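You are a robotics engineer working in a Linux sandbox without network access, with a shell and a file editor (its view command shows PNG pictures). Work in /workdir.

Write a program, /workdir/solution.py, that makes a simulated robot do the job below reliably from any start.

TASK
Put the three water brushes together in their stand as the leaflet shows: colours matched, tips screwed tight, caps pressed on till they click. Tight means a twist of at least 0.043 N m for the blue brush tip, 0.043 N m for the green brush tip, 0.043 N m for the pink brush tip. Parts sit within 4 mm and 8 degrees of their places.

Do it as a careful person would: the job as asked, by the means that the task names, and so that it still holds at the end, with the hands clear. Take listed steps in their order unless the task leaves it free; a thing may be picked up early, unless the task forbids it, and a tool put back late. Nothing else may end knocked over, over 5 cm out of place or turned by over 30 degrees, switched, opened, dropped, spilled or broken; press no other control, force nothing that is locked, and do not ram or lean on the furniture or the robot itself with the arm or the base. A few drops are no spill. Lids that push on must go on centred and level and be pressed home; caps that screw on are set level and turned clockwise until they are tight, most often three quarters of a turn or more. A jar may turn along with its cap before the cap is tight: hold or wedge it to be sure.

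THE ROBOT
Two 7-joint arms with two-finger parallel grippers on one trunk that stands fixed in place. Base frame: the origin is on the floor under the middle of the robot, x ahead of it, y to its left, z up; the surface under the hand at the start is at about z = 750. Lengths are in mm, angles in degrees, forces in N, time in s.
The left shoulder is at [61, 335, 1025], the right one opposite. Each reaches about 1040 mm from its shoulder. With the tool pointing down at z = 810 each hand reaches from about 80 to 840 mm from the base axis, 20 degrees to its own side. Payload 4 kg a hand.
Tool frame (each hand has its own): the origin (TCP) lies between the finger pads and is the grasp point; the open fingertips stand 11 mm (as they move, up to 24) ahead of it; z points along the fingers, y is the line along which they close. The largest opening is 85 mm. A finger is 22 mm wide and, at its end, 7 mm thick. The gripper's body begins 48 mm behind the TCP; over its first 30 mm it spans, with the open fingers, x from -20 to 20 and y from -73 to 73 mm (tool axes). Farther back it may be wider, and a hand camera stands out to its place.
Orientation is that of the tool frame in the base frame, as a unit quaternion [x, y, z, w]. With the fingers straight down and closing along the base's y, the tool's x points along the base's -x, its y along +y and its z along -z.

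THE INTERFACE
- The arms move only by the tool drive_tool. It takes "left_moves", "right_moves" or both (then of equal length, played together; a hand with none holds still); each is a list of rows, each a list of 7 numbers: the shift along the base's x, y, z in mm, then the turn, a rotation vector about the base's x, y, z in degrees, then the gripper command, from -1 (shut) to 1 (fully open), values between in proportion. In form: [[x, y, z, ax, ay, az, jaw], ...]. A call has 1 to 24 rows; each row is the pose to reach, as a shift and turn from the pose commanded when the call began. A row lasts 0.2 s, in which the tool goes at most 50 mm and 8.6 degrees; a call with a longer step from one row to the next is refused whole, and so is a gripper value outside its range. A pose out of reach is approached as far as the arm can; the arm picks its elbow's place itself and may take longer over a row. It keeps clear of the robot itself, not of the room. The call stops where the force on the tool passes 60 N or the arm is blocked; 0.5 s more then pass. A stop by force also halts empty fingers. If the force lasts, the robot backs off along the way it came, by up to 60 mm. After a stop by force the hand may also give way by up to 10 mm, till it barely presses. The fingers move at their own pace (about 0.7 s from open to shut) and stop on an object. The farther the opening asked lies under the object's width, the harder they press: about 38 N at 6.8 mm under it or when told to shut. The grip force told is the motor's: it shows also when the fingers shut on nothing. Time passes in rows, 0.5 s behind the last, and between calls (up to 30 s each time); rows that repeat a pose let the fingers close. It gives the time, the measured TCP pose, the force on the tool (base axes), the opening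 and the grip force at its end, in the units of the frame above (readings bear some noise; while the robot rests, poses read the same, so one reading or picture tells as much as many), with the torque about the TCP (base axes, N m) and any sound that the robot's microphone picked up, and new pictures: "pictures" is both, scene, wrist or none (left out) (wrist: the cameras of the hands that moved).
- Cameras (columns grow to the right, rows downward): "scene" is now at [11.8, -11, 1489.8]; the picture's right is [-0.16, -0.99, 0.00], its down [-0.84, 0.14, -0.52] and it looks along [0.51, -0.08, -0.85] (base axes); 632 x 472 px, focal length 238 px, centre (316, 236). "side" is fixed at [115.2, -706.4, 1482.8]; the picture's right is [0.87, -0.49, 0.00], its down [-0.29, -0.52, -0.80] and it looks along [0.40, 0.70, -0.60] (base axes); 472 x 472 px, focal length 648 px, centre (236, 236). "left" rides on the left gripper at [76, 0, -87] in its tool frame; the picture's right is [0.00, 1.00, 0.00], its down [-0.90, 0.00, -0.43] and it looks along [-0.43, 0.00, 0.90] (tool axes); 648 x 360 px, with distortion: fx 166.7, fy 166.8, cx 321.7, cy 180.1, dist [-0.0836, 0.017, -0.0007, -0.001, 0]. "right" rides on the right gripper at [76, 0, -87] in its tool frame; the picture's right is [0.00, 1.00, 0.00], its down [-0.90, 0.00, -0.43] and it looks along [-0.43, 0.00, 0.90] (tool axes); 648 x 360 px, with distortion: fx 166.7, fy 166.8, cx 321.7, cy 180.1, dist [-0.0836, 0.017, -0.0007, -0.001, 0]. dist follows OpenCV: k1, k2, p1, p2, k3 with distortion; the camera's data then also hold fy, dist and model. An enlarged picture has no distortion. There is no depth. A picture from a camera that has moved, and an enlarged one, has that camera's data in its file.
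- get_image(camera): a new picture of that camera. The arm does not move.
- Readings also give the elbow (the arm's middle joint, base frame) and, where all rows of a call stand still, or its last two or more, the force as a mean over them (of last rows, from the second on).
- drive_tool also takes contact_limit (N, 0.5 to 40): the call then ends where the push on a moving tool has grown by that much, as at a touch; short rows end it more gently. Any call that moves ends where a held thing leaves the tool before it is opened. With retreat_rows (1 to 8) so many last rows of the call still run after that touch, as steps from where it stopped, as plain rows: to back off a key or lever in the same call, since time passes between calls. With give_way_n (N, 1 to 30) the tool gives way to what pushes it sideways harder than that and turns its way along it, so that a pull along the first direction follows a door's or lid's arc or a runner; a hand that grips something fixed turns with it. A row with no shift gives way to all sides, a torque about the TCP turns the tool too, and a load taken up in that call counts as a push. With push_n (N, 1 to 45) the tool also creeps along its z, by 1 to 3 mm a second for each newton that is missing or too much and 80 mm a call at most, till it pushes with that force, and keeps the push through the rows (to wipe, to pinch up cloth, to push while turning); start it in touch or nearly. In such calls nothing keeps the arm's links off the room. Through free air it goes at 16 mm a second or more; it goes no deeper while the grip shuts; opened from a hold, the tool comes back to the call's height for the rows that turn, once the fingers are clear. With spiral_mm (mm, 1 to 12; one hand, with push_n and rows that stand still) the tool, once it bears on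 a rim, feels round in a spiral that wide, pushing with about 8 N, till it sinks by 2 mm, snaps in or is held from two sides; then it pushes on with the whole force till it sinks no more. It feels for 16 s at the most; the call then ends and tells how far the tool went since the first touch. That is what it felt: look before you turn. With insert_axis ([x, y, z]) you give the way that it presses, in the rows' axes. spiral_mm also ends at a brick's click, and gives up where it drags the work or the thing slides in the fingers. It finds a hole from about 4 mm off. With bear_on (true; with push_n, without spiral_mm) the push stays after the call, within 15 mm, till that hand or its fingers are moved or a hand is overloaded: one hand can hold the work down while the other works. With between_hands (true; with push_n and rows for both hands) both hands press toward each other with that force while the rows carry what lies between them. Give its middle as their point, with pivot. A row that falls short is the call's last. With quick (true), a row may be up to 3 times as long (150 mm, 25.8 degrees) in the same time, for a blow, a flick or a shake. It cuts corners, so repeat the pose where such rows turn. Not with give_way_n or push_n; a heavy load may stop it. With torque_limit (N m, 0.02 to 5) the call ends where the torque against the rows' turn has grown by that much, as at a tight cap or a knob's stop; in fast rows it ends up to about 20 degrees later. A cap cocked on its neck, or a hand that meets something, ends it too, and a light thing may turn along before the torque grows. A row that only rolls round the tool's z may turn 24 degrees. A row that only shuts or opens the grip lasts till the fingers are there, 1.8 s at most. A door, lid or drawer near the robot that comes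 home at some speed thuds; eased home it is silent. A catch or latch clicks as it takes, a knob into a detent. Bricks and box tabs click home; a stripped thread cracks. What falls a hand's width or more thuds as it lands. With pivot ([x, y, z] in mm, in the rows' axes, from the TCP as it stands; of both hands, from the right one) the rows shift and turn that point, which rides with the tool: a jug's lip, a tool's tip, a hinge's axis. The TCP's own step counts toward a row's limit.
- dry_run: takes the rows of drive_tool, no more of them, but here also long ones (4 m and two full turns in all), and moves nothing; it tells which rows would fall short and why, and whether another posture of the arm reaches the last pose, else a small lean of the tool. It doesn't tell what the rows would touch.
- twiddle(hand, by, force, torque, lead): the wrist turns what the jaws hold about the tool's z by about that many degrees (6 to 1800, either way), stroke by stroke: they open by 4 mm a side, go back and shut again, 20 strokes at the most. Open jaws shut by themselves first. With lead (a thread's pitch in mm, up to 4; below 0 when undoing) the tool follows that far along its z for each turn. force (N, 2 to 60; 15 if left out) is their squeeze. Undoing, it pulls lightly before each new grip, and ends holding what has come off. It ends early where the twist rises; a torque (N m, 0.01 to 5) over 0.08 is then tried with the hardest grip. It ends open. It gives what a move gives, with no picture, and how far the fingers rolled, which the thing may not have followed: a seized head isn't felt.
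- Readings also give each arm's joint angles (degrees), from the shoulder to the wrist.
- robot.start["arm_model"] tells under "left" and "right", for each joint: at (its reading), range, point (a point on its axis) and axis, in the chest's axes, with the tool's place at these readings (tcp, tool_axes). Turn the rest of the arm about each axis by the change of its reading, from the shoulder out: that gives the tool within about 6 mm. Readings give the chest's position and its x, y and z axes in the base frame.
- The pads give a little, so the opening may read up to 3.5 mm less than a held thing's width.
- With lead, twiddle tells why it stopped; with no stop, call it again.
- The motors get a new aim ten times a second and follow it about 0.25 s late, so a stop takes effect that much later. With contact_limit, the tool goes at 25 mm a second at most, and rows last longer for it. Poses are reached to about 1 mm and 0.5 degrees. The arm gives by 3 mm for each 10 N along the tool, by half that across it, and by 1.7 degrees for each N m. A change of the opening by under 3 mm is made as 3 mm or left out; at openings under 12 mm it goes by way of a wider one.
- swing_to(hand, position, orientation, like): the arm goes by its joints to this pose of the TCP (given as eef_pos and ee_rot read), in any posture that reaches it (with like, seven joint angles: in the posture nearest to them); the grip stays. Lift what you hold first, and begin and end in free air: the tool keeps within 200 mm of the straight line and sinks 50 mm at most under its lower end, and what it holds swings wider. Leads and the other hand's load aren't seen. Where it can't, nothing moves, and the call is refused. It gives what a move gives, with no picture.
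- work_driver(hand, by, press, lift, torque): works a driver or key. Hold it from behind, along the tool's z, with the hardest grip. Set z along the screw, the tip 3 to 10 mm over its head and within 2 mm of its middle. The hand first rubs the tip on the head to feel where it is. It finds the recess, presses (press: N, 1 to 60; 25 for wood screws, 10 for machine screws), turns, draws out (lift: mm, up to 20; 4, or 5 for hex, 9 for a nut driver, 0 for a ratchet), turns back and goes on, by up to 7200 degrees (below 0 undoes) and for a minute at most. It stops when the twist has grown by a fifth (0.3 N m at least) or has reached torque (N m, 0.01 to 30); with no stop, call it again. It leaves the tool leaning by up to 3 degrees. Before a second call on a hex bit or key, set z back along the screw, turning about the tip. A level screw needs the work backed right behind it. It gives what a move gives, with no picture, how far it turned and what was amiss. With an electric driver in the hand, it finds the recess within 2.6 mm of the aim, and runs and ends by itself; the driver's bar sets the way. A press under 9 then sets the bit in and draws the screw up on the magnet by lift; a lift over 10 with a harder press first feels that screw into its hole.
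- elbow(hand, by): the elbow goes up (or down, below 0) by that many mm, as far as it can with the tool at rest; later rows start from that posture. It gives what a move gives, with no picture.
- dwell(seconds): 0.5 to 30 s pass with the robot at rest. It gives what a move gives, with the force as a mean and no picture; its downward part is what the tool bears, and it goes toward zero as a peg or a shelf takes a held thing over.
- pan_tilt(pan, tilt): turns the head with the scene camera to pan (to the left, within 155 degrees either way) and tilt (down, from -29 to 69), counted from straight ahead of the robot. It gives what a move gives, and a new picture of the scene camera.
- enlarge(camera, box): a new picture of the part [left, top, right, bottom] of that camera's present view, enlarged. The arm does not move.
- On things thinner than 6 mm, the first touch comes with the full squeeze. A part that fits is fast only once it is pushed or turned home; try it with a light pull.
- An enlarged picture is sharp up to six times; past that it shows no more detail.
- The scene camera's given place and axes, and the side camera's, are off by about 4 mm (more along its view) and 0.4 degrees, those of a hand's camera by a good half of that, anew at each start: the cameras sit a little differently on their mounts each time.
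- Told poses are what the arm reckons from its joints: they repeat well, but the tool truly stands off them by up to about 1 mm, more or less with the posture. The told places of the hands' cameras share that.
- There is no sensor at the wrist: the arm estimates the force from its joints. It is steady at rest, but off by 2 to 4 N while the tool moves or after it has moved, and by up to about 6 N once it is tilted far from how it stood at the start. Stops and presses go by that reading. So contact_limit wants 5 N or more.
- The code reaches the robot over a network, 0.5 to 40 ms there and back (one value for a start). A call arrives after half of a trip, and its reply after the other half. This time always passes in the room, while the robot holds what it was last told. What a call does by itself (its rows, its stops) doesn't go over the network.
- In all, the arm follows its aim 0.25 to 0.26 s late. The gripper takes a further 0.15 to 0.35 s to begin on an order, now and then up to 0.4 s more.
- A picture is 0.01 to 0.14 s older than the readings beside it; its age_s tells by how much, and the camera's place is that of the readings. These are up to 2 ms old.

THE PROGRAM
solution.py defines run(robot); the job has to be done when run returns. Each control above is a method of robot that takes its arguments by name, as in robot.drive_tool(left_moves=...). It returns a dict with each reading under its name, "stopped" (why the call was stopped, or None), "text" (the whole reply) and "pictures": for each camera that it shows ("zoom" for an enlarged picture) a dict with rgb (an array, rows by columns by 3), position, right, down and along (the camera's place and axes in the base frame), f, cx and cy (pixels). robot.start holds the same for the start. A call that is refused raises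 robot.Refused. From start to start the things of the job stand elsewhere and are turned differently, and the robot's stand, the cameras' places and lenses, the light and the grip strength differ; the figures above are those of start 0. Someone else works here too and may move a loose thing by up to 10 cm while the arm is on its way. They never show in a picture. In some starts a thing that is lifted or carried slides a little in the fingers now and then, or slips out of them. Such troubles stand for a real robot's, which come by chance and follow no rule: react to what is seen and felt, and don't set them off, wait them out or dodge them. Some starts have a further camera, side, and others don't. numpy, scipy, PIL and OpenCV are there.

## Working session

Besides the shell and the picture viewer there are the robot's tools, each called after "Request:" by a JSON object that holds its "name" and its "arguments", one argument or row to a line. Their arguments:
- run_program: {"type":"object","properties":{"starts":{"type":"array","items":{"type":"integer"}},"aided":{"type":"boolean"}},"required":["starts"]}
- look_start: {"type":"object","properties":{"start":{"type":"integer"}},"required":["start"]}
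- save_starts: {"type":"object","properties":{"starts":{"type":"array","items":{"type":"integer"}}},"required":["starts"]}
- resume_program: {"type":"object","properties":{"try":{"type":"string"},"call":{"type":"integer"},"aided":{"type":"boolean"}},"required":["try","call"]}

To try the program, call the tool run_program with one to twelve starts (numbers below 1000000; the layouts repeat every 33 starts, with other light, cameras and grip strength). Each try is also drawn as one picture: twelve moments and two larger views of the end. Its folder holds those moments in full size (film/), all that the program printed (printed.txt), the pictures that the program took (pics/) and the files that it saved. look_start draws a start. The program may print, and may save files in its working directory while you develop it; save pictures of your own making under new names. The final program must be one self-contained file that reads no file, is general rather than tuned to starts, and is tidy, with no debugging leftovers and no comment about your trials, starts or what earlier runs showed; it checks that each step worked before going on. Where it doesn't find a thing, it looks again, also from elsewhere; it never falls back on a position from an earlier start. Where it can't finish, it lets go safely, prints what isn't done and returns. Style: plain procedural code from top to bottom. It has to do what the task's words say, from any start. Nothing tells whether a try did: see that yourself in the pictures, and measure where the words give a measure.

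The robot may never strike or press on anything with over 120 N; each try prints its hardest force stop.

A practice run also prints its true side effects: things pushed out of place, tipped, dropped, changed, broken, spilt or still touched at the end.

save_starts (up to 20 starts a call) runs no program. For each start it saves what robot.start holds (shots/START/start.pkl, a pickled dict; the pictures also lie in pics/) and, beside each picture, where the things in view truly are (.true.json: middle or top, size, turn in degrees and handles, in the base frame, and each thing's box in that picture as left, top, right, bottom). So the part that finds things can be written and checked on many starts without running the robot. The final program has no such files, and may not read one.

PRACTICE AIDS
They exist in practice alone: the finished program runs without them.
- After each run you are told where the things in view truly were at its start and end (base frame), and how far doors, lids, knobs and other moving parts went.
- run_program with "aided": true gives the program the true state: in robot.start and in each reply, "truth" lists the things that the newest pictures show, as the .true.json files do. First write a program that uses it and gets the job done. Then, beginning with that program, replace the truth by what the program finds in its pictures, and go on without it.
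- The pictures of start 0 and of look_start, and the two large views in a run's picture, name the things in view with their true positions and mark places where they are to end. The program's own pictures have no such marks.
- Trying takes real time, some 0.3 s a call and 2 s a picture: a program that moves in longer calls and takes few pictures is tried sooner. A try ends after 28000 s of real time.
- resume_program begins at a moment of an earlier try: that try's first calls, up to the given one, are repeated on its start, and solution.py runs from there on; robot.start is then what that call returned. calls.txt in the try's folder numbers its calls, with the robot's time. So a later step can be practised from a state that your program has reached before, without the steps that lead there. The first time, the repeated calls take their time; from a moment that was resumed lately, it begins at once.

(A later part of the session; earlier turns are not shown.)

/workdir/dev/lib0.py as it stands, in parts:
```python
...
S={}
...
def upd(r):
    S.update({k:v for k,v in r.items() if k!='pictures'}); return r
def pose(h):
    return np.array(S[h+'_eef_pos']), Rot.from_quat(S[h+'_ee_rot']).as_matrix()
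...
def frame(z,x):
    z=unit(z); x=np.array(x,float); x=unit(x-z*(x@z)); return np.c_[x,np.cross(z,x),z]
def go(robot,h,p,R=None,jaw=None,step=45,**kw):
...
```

Request:
{"name": "run_program", "arguments": {
  "starts": [0]
}}

```text
start 0: the program ran to its end; ended at 16 s after 23 calls; force stops 0; side effects: none; picture: runs/003_start0/film.png
truly, at the start (base frame, mm): water brush stand middle [520.0, 0.0, 780.0], turned -90.0 degrees; blue brush barrel middle [395.0, -5.0, 770.0], turned 89.0 degrees; green brush barrel middle [445.0, -5.0, 770.0], turned 89.0 degrees; pink brush barrel middle [345.0, -5.0, 770.0], turned 89.0 degrees; blue brush tip middle [574.0, 183.0, 769.0], turned 48.0 degrees; water brush cap middle [516.0, -233.0, 771.0], turned -147.0 degrees; green brush tip middle [431.0, 80.0, 767.0], turned -176.0 degrees; water brush cap middle [567.0, -182.0, 771.0], turned 13.0 degrees; pink brush tip middle [576.0, 3.0, 767.0], turned -56.0 degrees; water brush cap middle [390.0, -152.0, 771.0], turned 24.0 degrees; water brush drawing board middle [565.0, 0.0, 762.0], turned -90.0 degrees; leaflet middle [722.0, 0.0, 895.0], turned -90.0 degrees
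truly, at the end (base frame, mm): water brush stand middle [520.0, 0.0, 780.0], turned -90.0 degrees; blue brush barrel middle [395.0, -5.0, 770.0], turned 89.0 degrees; green brush barrel middle [445.0, -5.0, 770.0], turned 89.0 degrees; pink brush barrel middle [345.0, -5.0, 770.0], turned 89.0 degrees; blue brush tip middle [574.0, 183.0, 769.0], turned 48.0 degrees; water brush cap middle [516.0, -233.0, 771.0], turned -147.0 degrees; green brush tip middle [431.0, 80.0, 767.0], turned -176.0 degrees; water brush cap middle [567.0, -182.0, 771.0], turned 13.0 degrees; pink brush tip middle [576.0, 3.0, 767.0], turned -56.0 degrees; water brush cap middle [390.0, -152.0, 771.0], turned 24.0 degrees; water brush drawing board middle [565.0, 0.0, 762.0], turned -90.0 degrees; leaflet middle [722.0, 0.0, 895.0], turned -90.0 degrees
go left [400   0 950] err [ 0.  -0.8  0.1] [0.23 0.   0.  ] F [-0.7, -1.2, 0.1] w 85.2 q [28.5, 29.6, -24.2, 88.3, 13.1, 65.0, 124.5] t 1.6
go left [395 -40 800] err [-0.6  0.7 -0.9] [-0.23 -0.11  0.  ] F [-0.2, -0.3, 0.1] w 85.2 q [35.9, 43.9, -18.9, 94.2, 18.4, 44.8, 117.0] t 3.1
go left [395 -40 800] err [ 0.1 -0.3  0.6] [-0.23 -0.11  0.  ] F [0.4, -0.4, -0.4] w 85.2 q [35.9, 43.9, -19.0, 93.9, 18.4, 45.1, 117.0] t 3.9
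go left [395 -40 800] err [-0.1 -0.5  0.5] [0.34 0.46 0.  ] F [0.0, -0.1, 0.6] w 85.2 q [36.0, 44.3, -19.0, 93.0, 18.2, 46.3, 117.2] t 4.6
go left [395 -40 800] err [ 0.4  0.5 -0.6] [-0.23 -0.34  0.  ] F [-0.5, -0.5, 0.7] w 85.2 q [36.0, 43.8, -18.8, 94.2, 18.7, 44.7, 116.7] t 5.3
{'position': array([319.2, -39.7, 886.6]), 'right': array([-0.,  1., -0.]), 'down': array([0.9 , 0.  , 0.44]), 'along': array([ 0.44, -0.  , -0.9 ]), 'f': 982.6, 'cx': 364.4, 'cy': 53.6, 'age_s': 0.031} (359, 648, 3)
go left [460  80 800] err [0.  0.7 0.1] [-0.23  0.11  0.  ] F [-0.4, -1.2, 0.0] w 85.2 q [18.0, 41.8, -21.1, 99.5, 20.5, 42.5, 130.5] t 6.6
go left [460   0 860] err [-0.9 -1.   0.3] [ 0.34 -0.11  0.11] F [1.4, -0.6, -0.5] w 85.2 q [27.1, 41.0, -21.3, 86.2, 17.1, 56.2, 126.7] t 7.8
go left [560   0 850] err [ 0.6  1.  -0.5] [0.23 0.23 0.11] F [0.4, -1.1, 0.9] w 85.2 q [23.3, 51.4, -21.2, 66.5, 18.2, 65.5, 135.1] t 8.9
go left [ 420 -152  850] err [-0.1 -0.3  0.1] [-0.11 -0.11 -0.23] F [1.3, -0.1, -0.2] w 85.2 q [43.8, 51.2, -19.9, 66.5, 17.0, 64.9, 116.2] t 10.4
go left [ 420 -152  805] err [ 0.7 -0.4  0.3] [-0.34  0.   -0.23] F [0.1, -1.2, -0.3] w 85.2 q [43.7, 54.4, -19.5, 68.8, 18.1, 59.5, 115.6] t 11.3
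go left [ 420 -152  860] err [-0.4  0.3  0.3] [0.11 0.   0.23] F [1.1, -0.5, -1.0] w 85.2 q [43.7, 50.7, -20.4, 65.6, 17.2, 66.6, 115.7] t 12.3
go left [ 287.8  -197.5   807.19] err [79.7  27.8  32.41] [-58.15 -12.33  77.44] F [1.5, -0.9, 1.0] w 85.2 q [69.4, 80.0, 5.6, 11.9, 18.0, 117.5, 169.4] t 14.9
go left [ 486.02 -109.25  850.93] err [-117.62  -59.75  -11.43] [ 19.87 -39.73 -85.62] F [0.6, -0.8, 1.0] w 85.2 q [69.1, 80.4, 5.5, 11.0, 18.0, 118.1, 169.2] t 15.7
```

```bash
cd /workdir; ls runs/003_start0/pics/*.png; cat > dev/m.py <<'EOF'
import sys,cv2,numpy as np,glob,os
# usage: m.py out ncols files...
out,n=sys.argv[1],int(sys.argv[2]); fs=sys.argv[3:]
ims=[cv2.imread(f) for f in fs]
sc=float(os.environ.get('SC',1))
ims=[cv2.resize(i,None,fx=sc,fy=sc,interpolation=cv2.INTER_AREA if sc<1 else cv2.INTER_CUBIC) for i in ims]
h=max(i.shape[0] for i in ims);w=max(i.shape[1] for i in ims)
R=(len(ims)+n-1)//n
M=np.zeros((R*h,n*w,3),np.uint8)
for k,i in enumerate(ims):
    cv2.putText(i,os.path.basename(fs[k])[:-4],(3,14),0,.5,(0,255,255),1)
    M[k//n*h:k//n*h+i.shape[0],k%n*w:k%n*w+i.shape[1]]=i
cv2.imwrite(out,M)
EOF
python3 dev/m.py dev/o.png 3 $(ls runs/003_start0/pics/*.png | grep -v 000_)
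```

```text
runs/003_start0/pics/000_left.png
runs/003_start0/pics/000_right.png
runs/003_start0/pics/000_scene.png
runs/003_start0/pics/000_side.png
runs/003_start0/pics/002_left.png
runs/003_start0/pics/007_zoom.png
runs/003_start0/pics/008_zoom.png
runs/003_start0/pics/009_zoom.png
runs/003_start0/pics/011_zoom.png
runs/003_start0/pics/013_left.png
runs/003_start0/pics/014_zoom.png
runs/003_start0/pics/015_zoom.png
runs/003_start0/pics/016_zoom.png
runs/003_start0/pics/019_left.png
runs/003_start0/pics/020_zoom.png
runs/003_start0/pics/023_zoom.png
runs/003_start0/pics/026_zoom.png
```

View /workdir/dev/o.png

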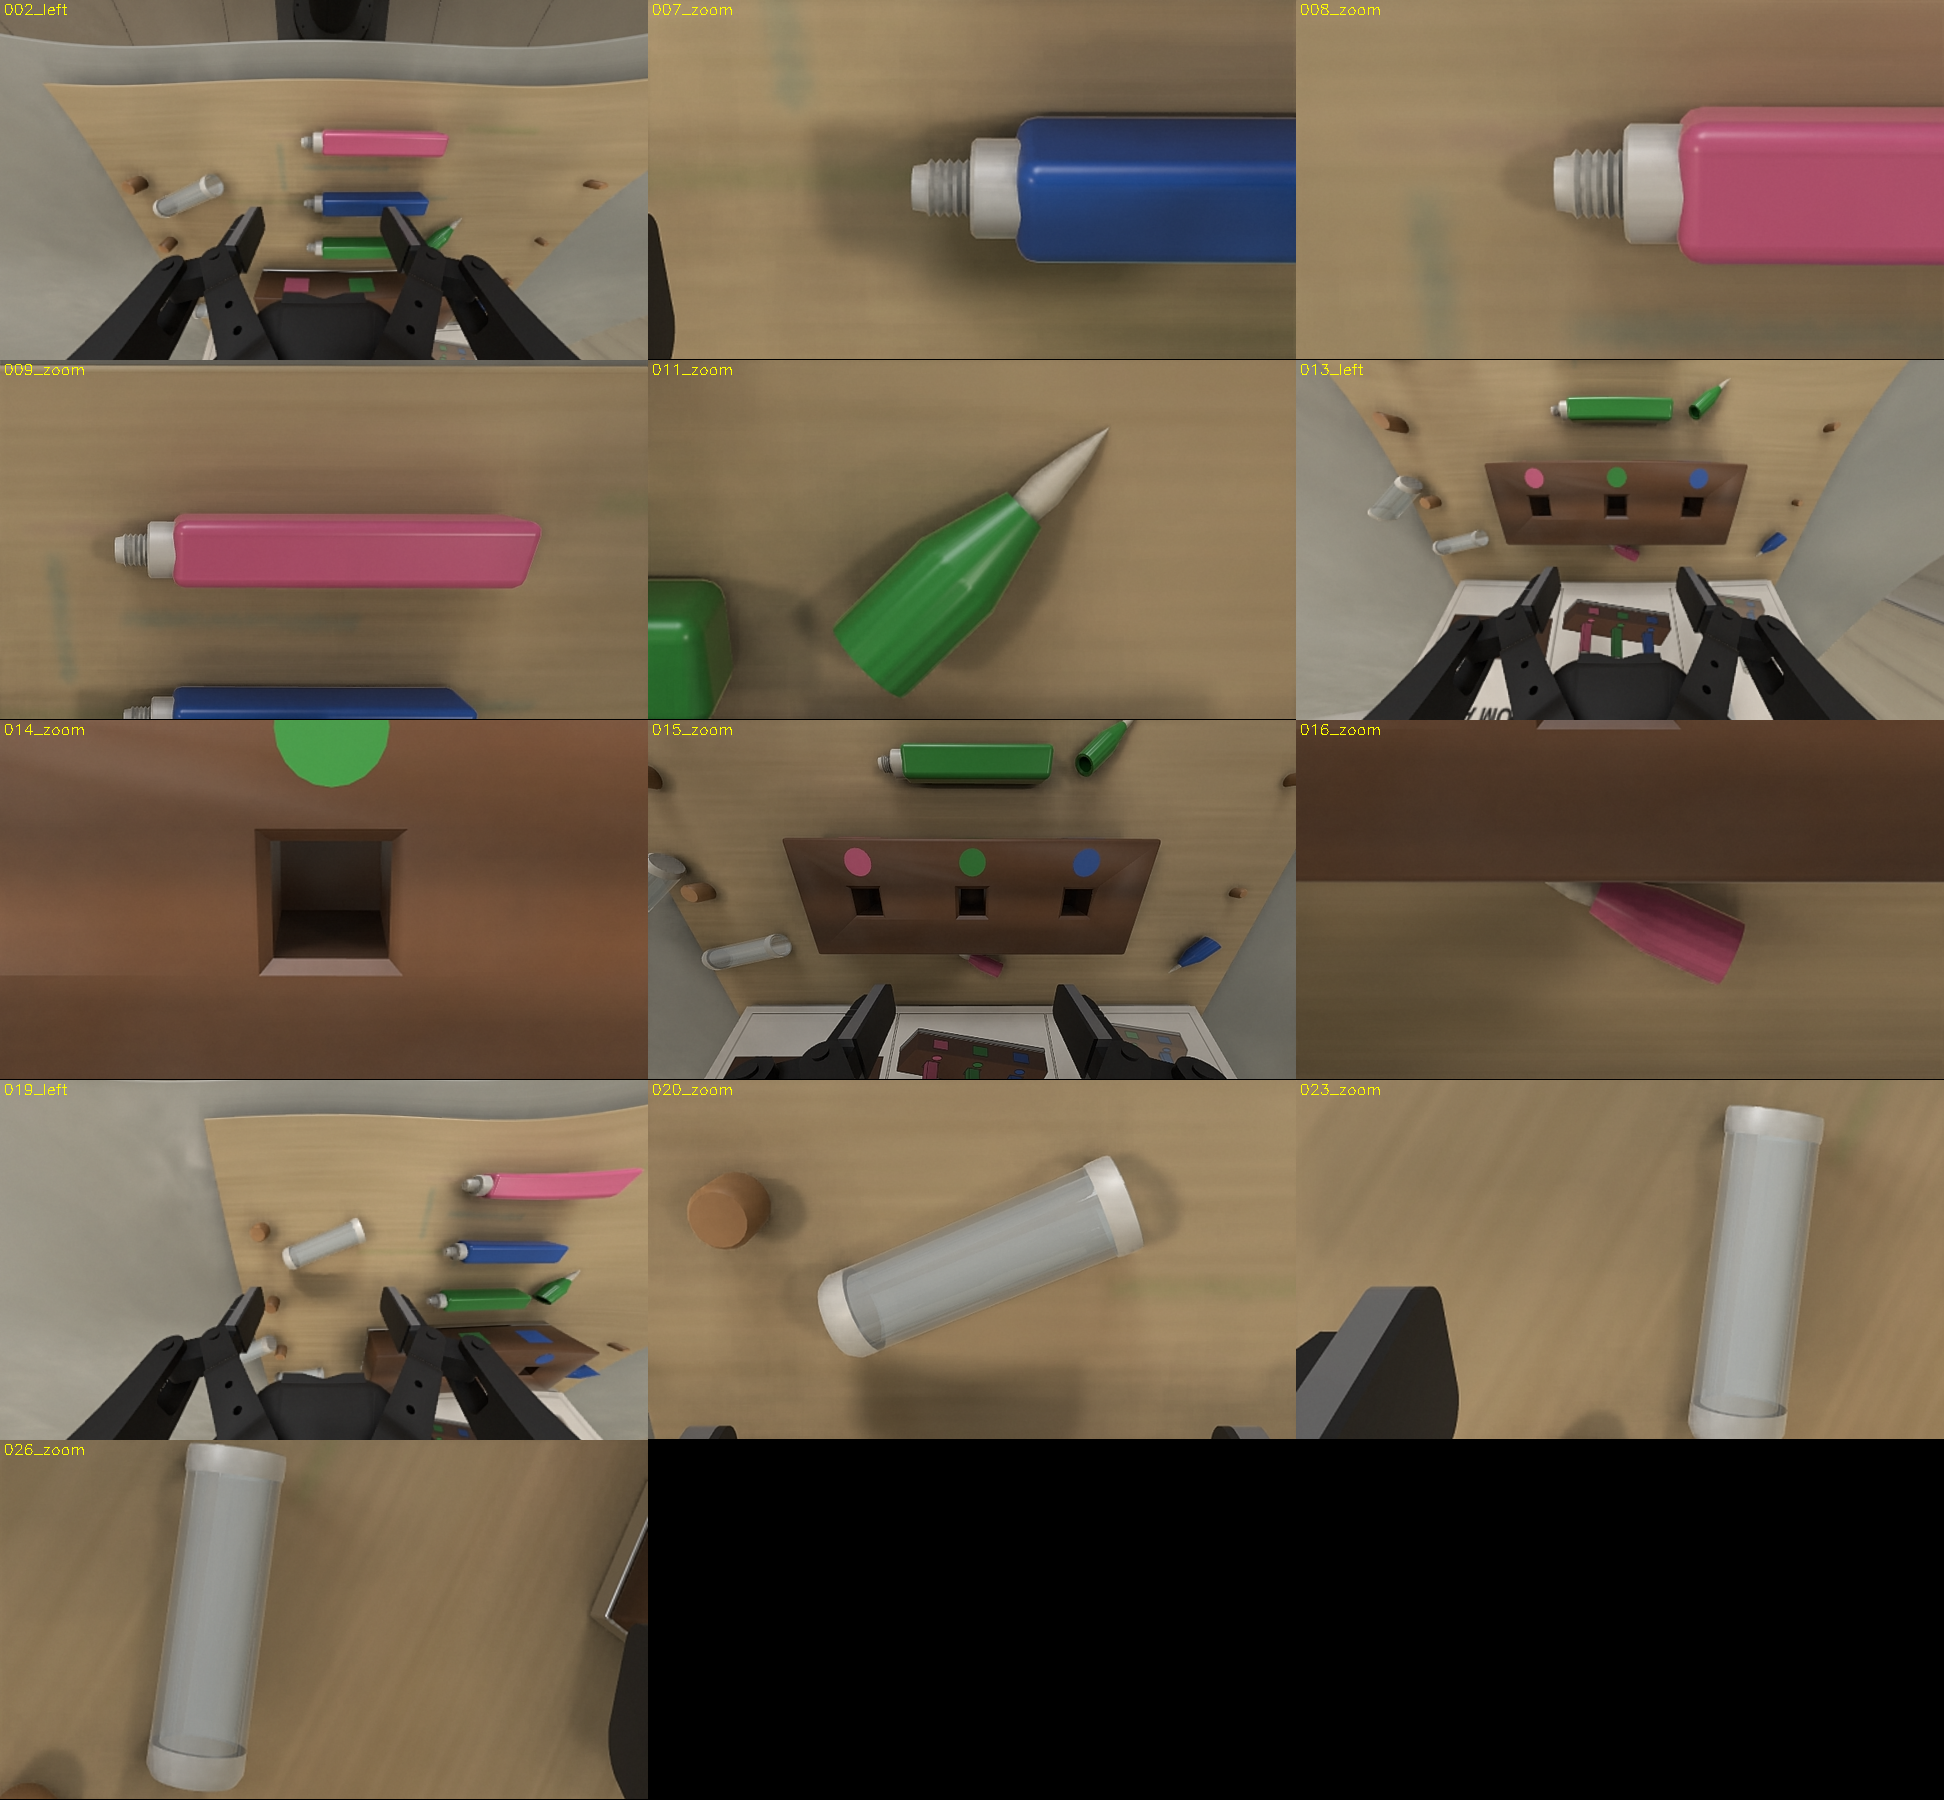

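```bash
cd /workdir; cat dev/lib0.py > solution.py; cat >> solution.py <<'EOF'
def run(robot):
    upd(robot.start)
    D=frame([0,0,-1],[-1,0,0])
    h='left'
    go(robot,h,[400,100,900],D)
    p0,R0=pose(h)
    cum=np.zeros(3)
    def mv(d,n=1,hold=0,**kw):
        nonlocal cum
        d=np.array(d,float); cum=cum+d
        rows=[[*(d*(i+1)/n),0,0,0,1] for i in range(n)]+[[*d,0,0,0,1]]*hold
        r=upd(robot.drive_tool(left_moves=np.array(rows).tolist(),**kw))
        p,R=pose(h)
        print(d,n,hold,'cmd',cum,'meas',p-p0,'err',p-p0-cum,Rot.from_matrix(R@R0.T).as_rotvec(degrees=True),S['left_force'],S['time_s'],S['left_joint angles'])
    for i in range(3): mv([0,0,0])
    mv([0,0,0],1,8)
    r=upd(robot.dwell(seconds=2)); print(r['text'])
    for i in range(6): mv([0.3,0,0])
    for i in range(6): mv([-0.3,0,0])
    for i in range(4): mv([0,0.5,0],1,3)
    for i in range(4): mv([0,-0.5,0],1,3)
    for i in range(4): mv([0,0,-2],2,0)
    for i in range(4): mv([0,0,2],2,0)
    for i in range(3): mv([0,0,-10],5,0); mv([0,0,10],5,0)
    for i in range(2): mv([0,0,-10],5,0,contact_limit=6); mv([0,0,10],5,0,contact_limit=6)
    for i in range(3): mv([40,0,0],1,5); mv([-40,0,0],1,5)
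    for j in (0.5,0,-0.5,-0.6,-0.7,-0.8,-0.9,-1,1):
        r=upd(robot.drive_tool(left_moves=[[0,0,0,0,0,0,j]],pictures='wrist')); print(j,S['left_width'],S['left_grip_force'],S['time_s'],S['left_eef_pos'])
    r=robot.dry_run(left_moves=[[0,0,0,0,60,0,1],[0,0,0,0,90,0,1],[900,0,0,0,0,0,1]]); print(r)
    r=upd(robot.swing_to(hand='left',position=[400,100,900],orientation=Rot.from_matrix(frame([0,-1,-1],[0,0,1])).as_quat().tolist())); print(r['text'])
    r=upd(robot.swing_to(hand='left',position=[400,100,900],orientation=Rot.from_matrix(frame([0,-1,-1],[0,0,-1])).as_quat().tolist())); print(r['text'])
EOF
```

```text
(no output)
```

Request:
{"name": "run_program", "arguments": {
  "starts": [0]
}}

```text
start 0: the program ran to its end; ended at 82 s after 62 calls; force stops 0; side effects: none; picture: runs/004_start0/film.png
truly, at the start (base frame, mm): water brush stand middle [520.0, 0.0, 780.0], turned -90.0 degrees; blue brush barrel middle [395.0, -5.0, 770.0], turned 89.0 degrees; green brush barrel middle [445.0, -5.0, 770.0], turned 89.0 degrees; pink brush barrel middle [345.0, -5.0, 770.0], turned 89.0 degrees; blue brush tip middle [574.0, 183.0, 769.0], turned 48.0 degrees; water brush cap middle [516.0, -233.0, 771.0], turned -147.0 degrees; green brush tip middle [431.0, 80.0, 767.0], turned -176.0 degrees; water brush cap middle [567.0, -182.0, 771.0], turned 13.0 degrees; pink brush tip middle [576.0, 3.0, 767.0], turned -56.0 degrees; water brush cap middle [390.0, -152.0, 771.0], turned 24.0 degrees; water brush drawing board middle [565.0, 0.0, 762.0], turned -90.0 degrees; leaflet middle [722.0, 0.0, 895.0], turned -90.0 degrees
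truly, at the end (base frame, mm): water brush stand middle [520.0, 0.0, 780.0], turned -90.0 degrees; blue brush barrel middle [395.0, -5.0, 770.0], turned 89.0 degrees; green brush barrel middle [445.0, -5.0, 770.0], turned 89.0 degrees; pink brush barrel middle [345.0, -5.0, 770.0], turned 89.0 degrees; blue brush tip middle [574.0, 183.0, 769.0], turned 48.0 degrees; water brush cap middle [516.0, -233.0, 771.0], turned -147.0 degrees; green brush tip middle [431.0, 80.0, 767.0], turned -176.0 degrees; water brush cap middle [567.0, -182.0, 771.0], turned 13.0 degrees; pink brush tip middle [576.0, 3.0, 767.0], turned -56.0 degrees; water brush cap middle [390.0, -152.0, 771.0], turned 24.0 degrees; water brush drawing board middle [565.0, 0.0, 762.0], turned -90.0 degrees; leaflet middle [722.0, 0.0, 895.0], turned -90.0 degrees
 134.3]
[40.  0.  0.] 1 5 cmd [40.  0.  0.] meas [41.1  0.4  0.4] err [1.1 0.4 0.4] [-0.11  0.    0.  ] [-0.3, -1.0, 0.3] 58.7 [16.2, 29.3, -21.7, 99.1, 12.9, 54.1, 137.0]
[-40.   0.   0.] 1 5 cmd [0. 0. 0.] meas [1.4 0.1 0. ] err [1.4 0.1 0. ] [-0.11  0.    0.  ] [0.7, -0.5, 0.1] 60.4 [17.4, 25.8, -22.8, 105.4, 12.5, 51.3, 133.9]
0.5 64.4 0.0 61.5 [400.0, 100.0, 899.6]
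0 42.4 0.0 62.6 [400.1, 100.0, 899.6]
-0.5 21.2 0.0 64.0 [400.0, 100.0, 899.6]
-0.6 17.2 0.1 65.1 [400.1, 99.9, 899.6]
-0.7 12.4 0.0 66.2 [400.1, 100.0, 899.6]
-0.8 8.8 0.0 67.4 [400.1, 100.0, 899.6]
-0.9 4.4 0.0 68.7 [400.0, 100.0, 899.6]
-1 0.0 30.4 69.9 [400.0, 100.0, 899.6]
1 85.2 0.0 71.6 [400.0, 100.0, 899.6]
{'stopped': None, 'text': 'left hand would fall short: row 2, 3 (row 2: joint 6 at its end (1 is at the shoulder); short by 0.0 mm and 25.0 degrees; no clear posture reaches the last pose from here)', 'left hand would fall short': 'row 2, 3 (row 2: joint 6 at its end (1 is at the shoulder); short by 0.0 mm and 25.0 degrees; no clear posture reaches the last pose from here)', 'pictures': {}}
time_s: 74.8
left_eef_pos: [400.0, 100.3, 899.6]
left_ee_rot: [-0.652, 0.655, -0.271, -0.271]
left_force: [-1.0, -0.1, -0.1]
left_torque: [-0.15, -0.16, 0.06]
left_width: 85.2
left_grip_force: 0.0
left_joint angles: [-39.1, 44.7, -60.6, 123.4, -17.0, 22.9, 96.1]
left_elbow: [281.0, 521.0, 1328.1]
right_eef_pos: [485.9, -396.4, 1039.9]
right_ee_rot: [0.0, 1.0, -0.001, 0.0]
right_force: [0.0, -1.0, 1.1]
right_torque: [0.17, 0.01, 0.06]
right_width: 85.2
right_grip_force: 0.0
right_joint angles: [28.6, 22.7, 55.1, 88.1, -18.8, 79.0, -152.0]
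right_elbow: [210.1, -257.1, 1411.1]
chest position: [-0.1, 0.0, 1024.8]
chest axes: [[1.0, 0.0, 0.0], [0.0, 1.0, 0.0], [0.0, 0.0, 1.0]]
head pan, tilt: [-9.2, 58.7]
time_s: 82.1
left_eef_pos: [399.7, 100.2, 899.5]
left_ee_rot: [0.654, 0.652, -0.27, 0.273]
left_force: [-0.5, 0.8, 0.8]
left_torque: [-0.17, -0.01, 0.17]
left_width: 85.2
left_grip_force: 0.0
left_joint angles: [2.7, 27.7, 1.5, 125.2, -67.3, 51.1, -35.5]
left_elbow: [256.0, 325.8, 1397.1]
right_eef_pos: [485.9, -396.4, 1039.9]
right_ee_rot: [0.0, 1.0, -0.001, 0.001]
right_force: [-0.1, -0.9, 1.6]
right_torque: [0.16, -0.08, 0.13]
right_width: 85.2
right_grip_force: 0.1
right_joint angles: [28.6, 22.7, 55.1, 88.1, -18.8, 79.0, -152.0]
right_elbow: [210.1, -257.1, 1411.1]
chest position: [-0.1, 0.0, 1024.8]
chest axes: [[1.0, 0.0, 0.0], [0.0, 1.0, 0.0], [0.0, 0.0, 1.0]]
head pan, tilt: [-9.2, 58.7]
```

```bash
cd /workdir; cat runs/004_start0/printed.txt | cut -c1-1500
```

```text
go left [400 100 900] err [-1.3 -0.2 -0.4] [0.11 0.   0.  ] F [-0.3, -1.2, 0.3] w 85.2 q [17.3, 25.7, -23.1, 105.6, 12.6, 51.3, 133.7] t 1.6
[0. 0. 0.] 1 0 cmd [0. 0. 0.] meas [0.5 0.2 0.5] err [0.5 0.2 0.5] [-0.11  0.    0.  ] [-0.3, -1.0, 0.0] 2.3 [17.2, 25.7, -23.1, 105.5, 12.6, 51.3, 133.8]
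[0. 0. 0.] 1 0 cmd [0. 0. 0.] meas [0.8 0.4 0.8] err [0.8 0.4 0.8] [-0.11  0.    0.  ] [-0.3, -1.0, 0.0] 3.0 [17.2, 25.6, -23.1, 105.5, 12.6, 51.3, 133.8]
[0. 0. 0.] 1 0 cmd [0. 0. 0.] meas [0.8 0.4 0.7] err [0.8 0.4 0.7] [-0.11  0.    0.  ] [-0.3, -1.0, 0.1] 3.7 [17.2, 25.7, -23.1, 105.5, 12.6, 51.3, 133.8]
[0. 0. 0.] 1 8 cmd [0. 0. 0.] meas [0.8 0.4 0.7] err [0.8 0.4 0.7] [-0.11  0.    0.  ] [-0.2, -1.0, 0.0] 6.0 [17.2, 25.7, -23.1, 105.5, 12.6, 51.3, 133.8]
time_s: 8.5
left_eef_pos: [399.5, 100.2, 900.3]
left_ee_rot: [0.0, 1.0, 0.0, 0.0]
left_force: [-0.2, -1.0, 0.1]
left_mean force: [-0.22, -1.04, 0.03]
left_torque: [0.18, 0.03, -0.01]
left_width: 85.2
left_grip_force: 0.1
left_joint angles: [17.2, 25.7, -23.1, 105.5, 12.6, 51.3, 133.8]
left_elbow: [233.9, 282.0, 1404.9]
right_eef_pos: [485.9, -396.4, 1039.9]
right_ee_rot: [0.0, 1.0, -0.001, 0.001]
right_force: [-0.2, 0.1, 0.1]
right_mean force: [-0.21, 0.17, 0.08]
right_torque: [0.02, -0.02, -0.03]
right_width: 85.2
right_grip_force: 0.1
right_joint angles: [28.6, 22.7, 55.1, 88.1, -18.8, 79.0, -152.0]
right_elbow: [210.1, -257.2, 1411.0]
chest position: [-0.1, 0.0, 1024.8]
chest axes: [[1.0, 0.0, 0.0], [0.0, 1.0, 0.0], [0.0, 0.0, 1.0]]
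head pan, tilt: [-9.2, 58.7]
[0.3 0.  0. ] 1 0 cmd [0.3 0.  0. ] meas [1.7 0.1 0.8] err [1.4 0.1 0.8] [-0.11  0.    0.  ] [-0.8, -1.0, -0.3] 9.2 [17.2, 25.8, -23.1, 105.3, 12.6, 51.4, 133.8]
[0.3 0.  0. ] 1 0 cmd [0.6 0.  0. ] meas [1.5 0.1 0.7] err [0.9 0.1 0.7] [-0.11  0.    0.  ] [-0.8, -1.0, -0.3] 9.9 [17.2, 25.8, -23.1, 105.4, 12.6, 51.4, 133.8]
[0.3 0.  0. ] 1 0 cmd [0.9 0.  0. ] meas [1.6 0.1 0.7] err [0.7 0.1 0.7] [-0.11  0.    0.  ] [-0.8, -1.0, -0.3] 10.7 [17.2, 25.7, -23.1, 105.3, 12.6, 51.4, 133.8]
[0.3 0.  0. ] 1 0 cmd [1.2 0.  0. ] meas [ 2.7 -0.1  0.6] err [ 1.5 -0.1  0.6] [-0.11  0.    0.  ] [-1.2, -0.9, -0.7] 11.4 [17.2, 25.8, -23.1, 105.2, 12.6, 51.5, 133.9]
[0.3 0.  0. ] 1 0 cmd [1.5 0.  0. ] meas [2.5 0.  0.5] err [1.  0.  0.5] [-0.11  0.    0.  ] [-1.2, -0.8, -0.9] 12.1 [17.2, 25.9, -23.1, 105.2, 12.6, 51.5, 133.9]
[0.3 0.  0. ] 1 0 cmd [1.8 0.  0. ] meas [2.6 0.  0.6] err [0.8 0.  0.6] [-0.11  0.    0.  ] [-1.2, -0.8, -0.8] 12.8 [17.2, 25.8, -23.1, 105.2, 12.6, 51.5, 133.9]
[-0.3  0.   0. ] 1 0 cmd [1.5 0.  0. ] meas [2.5 0.  0.5] err [1.  0.  0.5] [-0.11  0.    0.  ] [-1.2, -0.9, -0.8] 13.5 [17.2, 25.8, -23.1, 105.2, 12.6, 51.5, 133.9]
[-0.3  0.   0. ] 1 0 cmd [1.2 0.  0. ] meas [2.5 0.  0.5] err [1.3 0.  0.5] [-0.11  0.    0.  ] [-1.3, -0.8, -0.8] 14.2 [17.2, 25.8, -23.1, 105.2, 12.6, 51.5, 133.9]
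[-0.3  0.   0. ] 1 0 cmd [0.9 0.  0. ] meas [2.5 0.  0.5] err [1.6 0.  0.5] [-0.11  0.    0.  ] [-1.2, -0.8, -0.8] 15.0 [17.2, 25.8, -23.1, 105.2, 12.6, 51.5, 133.9]
[-0.3  0.   0. ] 1 0 cmd [0.6 0.  0. ] meas [1.6 0.4 0.7] err [1.  0.4 0.7] [-0.11  0.    0.  ] [-0.8, -0.6, -0.2] 15.7 [17.2, 25.7, -23.1, 105.4, 12.6, 51.4, 133.8]
[-0.3  0.   0. ] 1 0 cmd [0.3 0.  0. ] meas [1.7 0.3 0.8] err [1.4 0.3 0.8] [-0.11  0.    0.  ] [-0.8, -0.5, -0.1] 16.4 [17.2, 25.7, -23.1, 105.3, 12.6, 51.4, 133.8]
[-0.3  0.   0. ] 1 0 cmd [-0.  0.  0.] meas [1.6 0.3 0.7] err [1.6 0.3 0.7] [-0.11  0.    0.  ] [-0.8, -0.5, -0.1] 17.1 [17.2, 25.8, -23.1, 105.4, 12.6, 51.4, 133.8]
[0.  0.5 0. ] 1 3 cmd [-0.   0.5  0. ] meas [1.7 0.3 0.7] err [ 1.7 -0.2  0.7] [-0.11  0.    0.  ] [-0.8, -0.5, -0.2] 18.4 [17.2, 25.8, -23.1, 105.4, 12.6, 51.4, 133.8]
[0.  0.5 0. ] 1 3 cmd [-0.  1.  0.] meas [0.8 1.3 0.6] err [0.8 0.3 0.6] [-0.11  0.    0.  ] [-0.1, -1.3, -0.2] 19.7 [17.1, 25.6, -23.1, 105.6, 12.6, 51.3, 133.9]
[0.  0.5 0. ] 1 3 cmd [-0.   1.5  0. ] meas [0.8 1.3 0.5] err [ 0.8 -0.2  0.5] [-0.11  0.    0.  ] [0.0, -1.3, -0.1] 21.0 [17.1, 25.6, -23.1, 105.6, 12.6, 51.3, 133.9]
[0.  0.5 0. ] 1 3 cmd [-0.  2.  0.] meas [0.9 2.4 0.9] err [0.9 0.4 0.9] [-0.11  0.    0.  ] [0.2, -1.7, 0.2] 22.4 [16.9, 25.5, -23.1, 105.7, 12.6, 51.3, 134.0]
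[ 0.  -0.5  0. ] 1 3 cmd [-0.   1.5  0. ] meas [0.5 1.3 0.6] err [ 0.5 -0.2  0.6] [-0.11  0.    0.  ] [0.1, -0.9, -0.2] 23.7 [17.1, 25.6, -23.1, 105.6, 12.6, 51.3, 133.9]
[ 0.  -0.5  0. ] 1 3 cmd [-0.  1.  0.] meas [0.5 1.3 0.7] err [0.5 0.3 0.7] [-0.11  0.    0.  ] [0.0, -0.9, -0.1] 25.0 [17.1, 25.6, -23.1, 105.6, 12.6, 51.3, 133.9]
[ 0.  -0.5  0. ] 1 3 cmd [-0.   0.5  0. ] meas [1.5 0.2 0.8] err [ 1.5 -0.3  0.8] [-0.11  0.    0.  ] [-0.6, 0.1, -0.6] 26.3 [17.2, 25.8, -23.1, 105.4, 12.6, 51.4, 133.8]
[ 0.  -0.5  0. ] 1 3 cmd [-0.  0.  0.] meas [1.5 0.2 0.9] err [1.5 0.2 0.9] [-0.11  0.    0.  ] [-0.6, 0.1, -0.6] 27.6 [17.2, 25.7, -23.1, 105.4, 12.6, 51.4, 133.8]
[ 0.  0. -2.] 2 0 cmd [-0.  0. -2.] meas [ 0.5  0.3 -1.7] err [0.5 0.3 0.3] [-0.11  0.    0.  ] [-1.0, -0.6, 0.3] 28.5 [17.3, 25.9, -23.1, 105.7, 12.7, 51.0, 133.6]
[ 0.  0. -2.] 2 0 cmd [-0.  0. -4.] meas [ 1.1  0.  -3.8] err [1.1 0.  0.2] [-0.11  0.    0.  ] [-0.9, -0.1, 0.2] 29.4 [17.3, 26.2, -23.0, 105.8, 12.9, 50.6, 133.5]
[ 0.  0. -2.] 2 0 cmd [-0.  0. -6.] meas [ 1.2  0.  -5.8] err [1.2 0.  0.2] [-0.11  0.    0.  ] [0.1, -0.3, -0.1] 30.4 [17.4, 26.4, -23.0, 105.9, 13.0, 50.3, 133.4]
[ 0.  0. -2.] 2 0 cmd [-0.  0. -8.] meas [ 1.   0.1 -6.9] err [1.  0.1 1.1] [-0.11  0.    0.  ] [0.4, -0.9, 0.6] 31.3 [17.4, 26.4, -22.9, 106.0, 13.1, 50.1, 133.4]
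[0. 0. 2.] 2 0 cmd [-0.  0. -6.] meas [ 1.   0.2 -6. ] err [1.  0.2 0. ] [-0.11  0.    0.  ] [0.0, -0.9, 0.3] 32.2 [17.4, 26.3, -23.0, 106.0, 13.0, 50.3, 133.4]
[0. 0. 2.] 2 0 cmd [-0.  0. -4.] meas [ 1.2  0.1 -3.6] err [1.2 0.1 0.4] [-0.11  0.    0.  ] [0.8, -1.3, -0.6] 33.1 [17.3, 26.1, -23.1, 105.8, 12.9, 50.6, 133.5]
[0. 0. 2.] 2 0 cmd [-0.  0. -2.] meas [ 1.   0.  -1.4] err [1.  0.  0.6] [-0.11  0.    0.  ] [-0.1, -1.0, -1.2] 34.0 [17.2, 25.9, -23.2, 105.6, 12.8, 51.0, 133.6]
[0. 0. 2.] 2 0 cmd [-0.  0.  0.] meas [1.3 0.  0.6] err [1.3 0.  0.6] [-0.11  0.    0.  ] [-0.6, -0.2, -1.3] 34.9 [17.1, 25.8, -23.3, 105.4, 12.7, 51.3, 133.7]
[  0.   0. -10.] 5 0 cmd [ -0.   0. -10.] meas [ 1.1  0.  -9.8] err [1.1 0.  0.2] [-0.11  0.    0.  ] [-0.2, -1.6, 0.3] 36.4 [17.4, 26.8, -23.0, 106.2, 13.3, 49.7, 133.1]
[ 0.  0. 10.] 5 0 cmd [-0.  0.  0.] meas [1.8 0.3 0.5] err [1.8 0.3 0.5] [-0.11  0.    0.  ] [0.3, -1.0, 0.4] 38.0 [17.0, 25.8, -23.4, 105.3, 12.8, 51.4, 133.7]
[  0.   0. -10.] 5 0 cmd [ -0.   0. -10.] meas [  1.    0.2 -10. ] err [1.  0.2 0. ] [-0.11  0.    0.  ] [0.8, -2.0, 0.2] 39.5 [17.3, 26.8, -23.1, 106.3, 13.4, 49.7, 133.0]
[ 0.  0. 10.] 5 0 cmd [-0.  0.  0.] meas [0.7 0.5 0.7] err [0.7 0.5 0.7] [-0.11  0.    0.  ] [-1.5, -1.0, -0.9] 41.0 [18.0, 25.5, -22.0, 105.5, 11.9, 51.2, 134.4]
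[  0.   0. -10.] 5 0 cmd [ -0.   0. -10.] meas [ 1.2  0.1 -9.8] err [1.2 0.1 0.2] [-0.11  0.    0.  ] [-0.5, -0.8, 0.9] 42.5 [18.3, 26.6, -21.7, 106.3, 12.5, 49.6, 133.9]
[ 0.  0. 10.] 5 0 cmd [-0.  0.  0.] meas [0.8 0.4 0.1] err [0.8 0.4 0.1] [-0.11  0.    0.  ] [0.4, -0.7, -2.3] 44.0 [17.9, 25.6, -22.1, 105.6, 12.1, 51.2, 134.3]
[  0.   0. -10.] 5 0 cmd [ -0.   0. -10.] meas [ 1.2  0.1 -9.8] err [1.2 0.1 0.2] [-0.11  0.    0.  ] [-0.8, 1.1, 0.2] 45.5 [18.2, 26.6, -21.8, 106.2, 12.6, 49.6, 133.8]
[ 0.  0. 10.] 5 0 cmd [-0.  0.  0.] meas [1.  0.4 0.3] err [1.  0.4 0.3] [-0.11  0.    0.  ] [-0.9, 0.0, 0.0] 47.1 [17.8, 25.6, -22.3, 105.5, 12.2, 51.2, 134.2]
[  0.   0. -10.] 5 0 cmd [ -0.   0. -10.] meas [ 1.3 -0.2 -9.2] err [ 1.3 -0.2  0.8] [-0.11  0.    0.  ] [-0.6, -2.0, 0.1] 48.6 [18.1, 26.6, -22.0, 106.2, 12.7, 49.7, 133.7]
[ 0.  0. 10.] 5 0 cmd [-0.  0.  0.] meas [0.9 0.1 0.9] err [0.9 0.1 0.9] [-0.11  0.    0.  ] [0.4, -1.3, -1.3] 50.1 [17.7, 25.6, -22.5, 105.5, 12.2, 51.3, 134.1]
[40.  0.  0.] 1 5 cmd [40.  0.  0.] meas [41.2  0.2  0.7] err [1.2 0.2 0.7] [-0.11  0.    0.  ] [-0.3, -1.3, 0.8] 51.8 [16.0, 29.3, -22.0, 99.1, 13.1, 54.1, 136.9]
[-40.   0.   0.] 1 5 cmd [0. 0. 0.] meas [1.7 0.5 0.5] err [1.7 0.5 0.5] [-0.11  0.    0.  ] [1.4, -0.4, 0.6] 53.5 [17.2, 25.8, -23.1, 105.4, 12.6, 51.3, 133.9]
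[40.  0.  0.] 1 5 cmd [40.  0.  0.] meas [41.5  0.1  0.9] err [1.5 0.1 0.9] [-0.11  0.    0.  ] [-0.6, -1.3, 0.4] 55.2 [15.6, 29.5, -22.6, 99.0, 13.5, 54.2, 136.5]
[-40.   0.   0.] 1 5 cmd [0. 0. 0.] meas [1.  0.5 0.3] err [1.  0.5 0.3] [-0.11  0.    0.  ] [1.9, -0.6, 0.0] 56.9 [17.9, 25.6, -22.2, 105.5, 12.1, 51.2, 134.3]
[40.  0.  0.] 1 5 cmd [40.  0.  0.] meas [41.1  0.4  0.4] err [1.1 0.4 0.4] [-0.11  0.    0.  ] [-0.3, -1.0, 0.3] 58.7 [16.2, 29.3, -21.7, 99.1, 12.9, 54.1, 137.0]
[-40.   0.   0.] 1 5 cmd [0. 0. 0.] meas [1.4 0.1 0. ] err [1.4 0.1 0. ] [-0.11  0.    0.  ] [0.7, -0.5, 0.1] 60.4 [17.4, 25.8, -22.8, 105.4, 12.5, 51.3, 133.9]
0.5 64.4 0.0 61.5 [400.0, 100.0, 899.6]
0 42.4 0.0 62.6 [400.1, 100.0, 899.6]
-0.5 21.2 0.0 64.0 [400.0, 100.0, 899.6]
-0.6 17.2 0.1 65.1 [400.1, 99.9, 899.6]
-0.7 12.4 0.0 66.2 [400.1, 100.0, 899.6]
-0.8 8.8 0.0 67.4 [400.1, 100.0, 899.6]
-0.9 4.4 0.0 68.7 [400.0, 100.0, 899.6]
-1 0.0 30.4 69.9 [400.0, 100.0, 899.6]
1 85.2 0.0 71.6 [400.0, 100.0, 899.6]
{'stopped': None, 'text': 'left hand would fall short: row 2, 3 (row 2: joint 6 at its end (1 is at the shoulder); short by 0.0 mm and 25.0 degrees; no clear posture reaches the last pose from here)', 'left hand would fall short': 'row 2, 3 (row 2: joint 6 at its end (1 is at the shoulder); short by 0.0 mm and 25.0 degrees; no clear posture reaches the last pose from here)', 'pictures': {}}
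time_s: 74.8
left_eef_pos: [400.0, 100.3, 899.6]
left_ee_rot: [-0.652, 0.655, -0.271, -0.271]
left_force: [-1.0, -0.1, -0.1]
left_torque: [-0.15, -0.16, 0.06]
left_width: 85.2
left_grip_force: 0.0
left_joint angles: [-39.1, 44.7, -60.6, 123.4, -17.0, 22.9, 96.1]
left_elbow: [281.0, 521.0, 1328.1]
right_eef_pos: [485.9, -396.4, 1039.9]
right_ee_rot: [0.0, 1.0, -0.001, 0.0]
right_force: [0.0, -1.0, 1.1]
right_torque: [0.17, 0.01, 0.06]
right_width: 85.2
right_grip_force: 0.0
right_joint angles: [28.6, 22.7, 55.1, 88.1, -18.8, 79.0, -152.0]
right_elbow: [210.1, -257.1, 1411.1]
chest position: [-0.1, 0.0, 1024.8]
chest axes: [[1.0, 0.0, 0.0], [0.0, 1.0, 0.0], [0.0, 0.0, 1.0]]
head pan, tilt: [-9.2, 58.7]
time_s: 82.1
left_eef_pos: [399.7, 100.2, 899.5]
left_ee_rot: [0.654, 0.652, -0.27, 0.273]
left_force: [-0.5, 0.8, 0.8]
left_torque: [-0.17, -0.01, 0.17]
left_width: 85.2
left_grip_force: 0.0
left_joint angles: [2.7, 27.7, 1.5, 125.2, -67.3, 51.1, -35.5]
left_elbow: [256.0, 325.8, 1397.1]
right_eef_pos: [485.9, -396.4, 1039.9]
right_ee_rot: [0.0, 1.0, -0.001, 0.001]
right_force: [-0.1, -0.9, 1.6]
right_torque: [0.16, -0.08, 0.13]
right_width: 85.2
right_grip_force: 0.1
right_joint angles: [28.6, 22.7, 55.1, 88.1, -18.8, 79.0, -152.0]
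right_elbow: [210.1, -257.1, 1411.1]
chest position: [-0.1, 0.0, 1024.8]
chest axes: [[1.0, 0.0, 0.0], [0.0, 1.0, 0.0], [0.0, 0.0, 1.0]]
head pan, tilt: [-9.2, 58.7]
```

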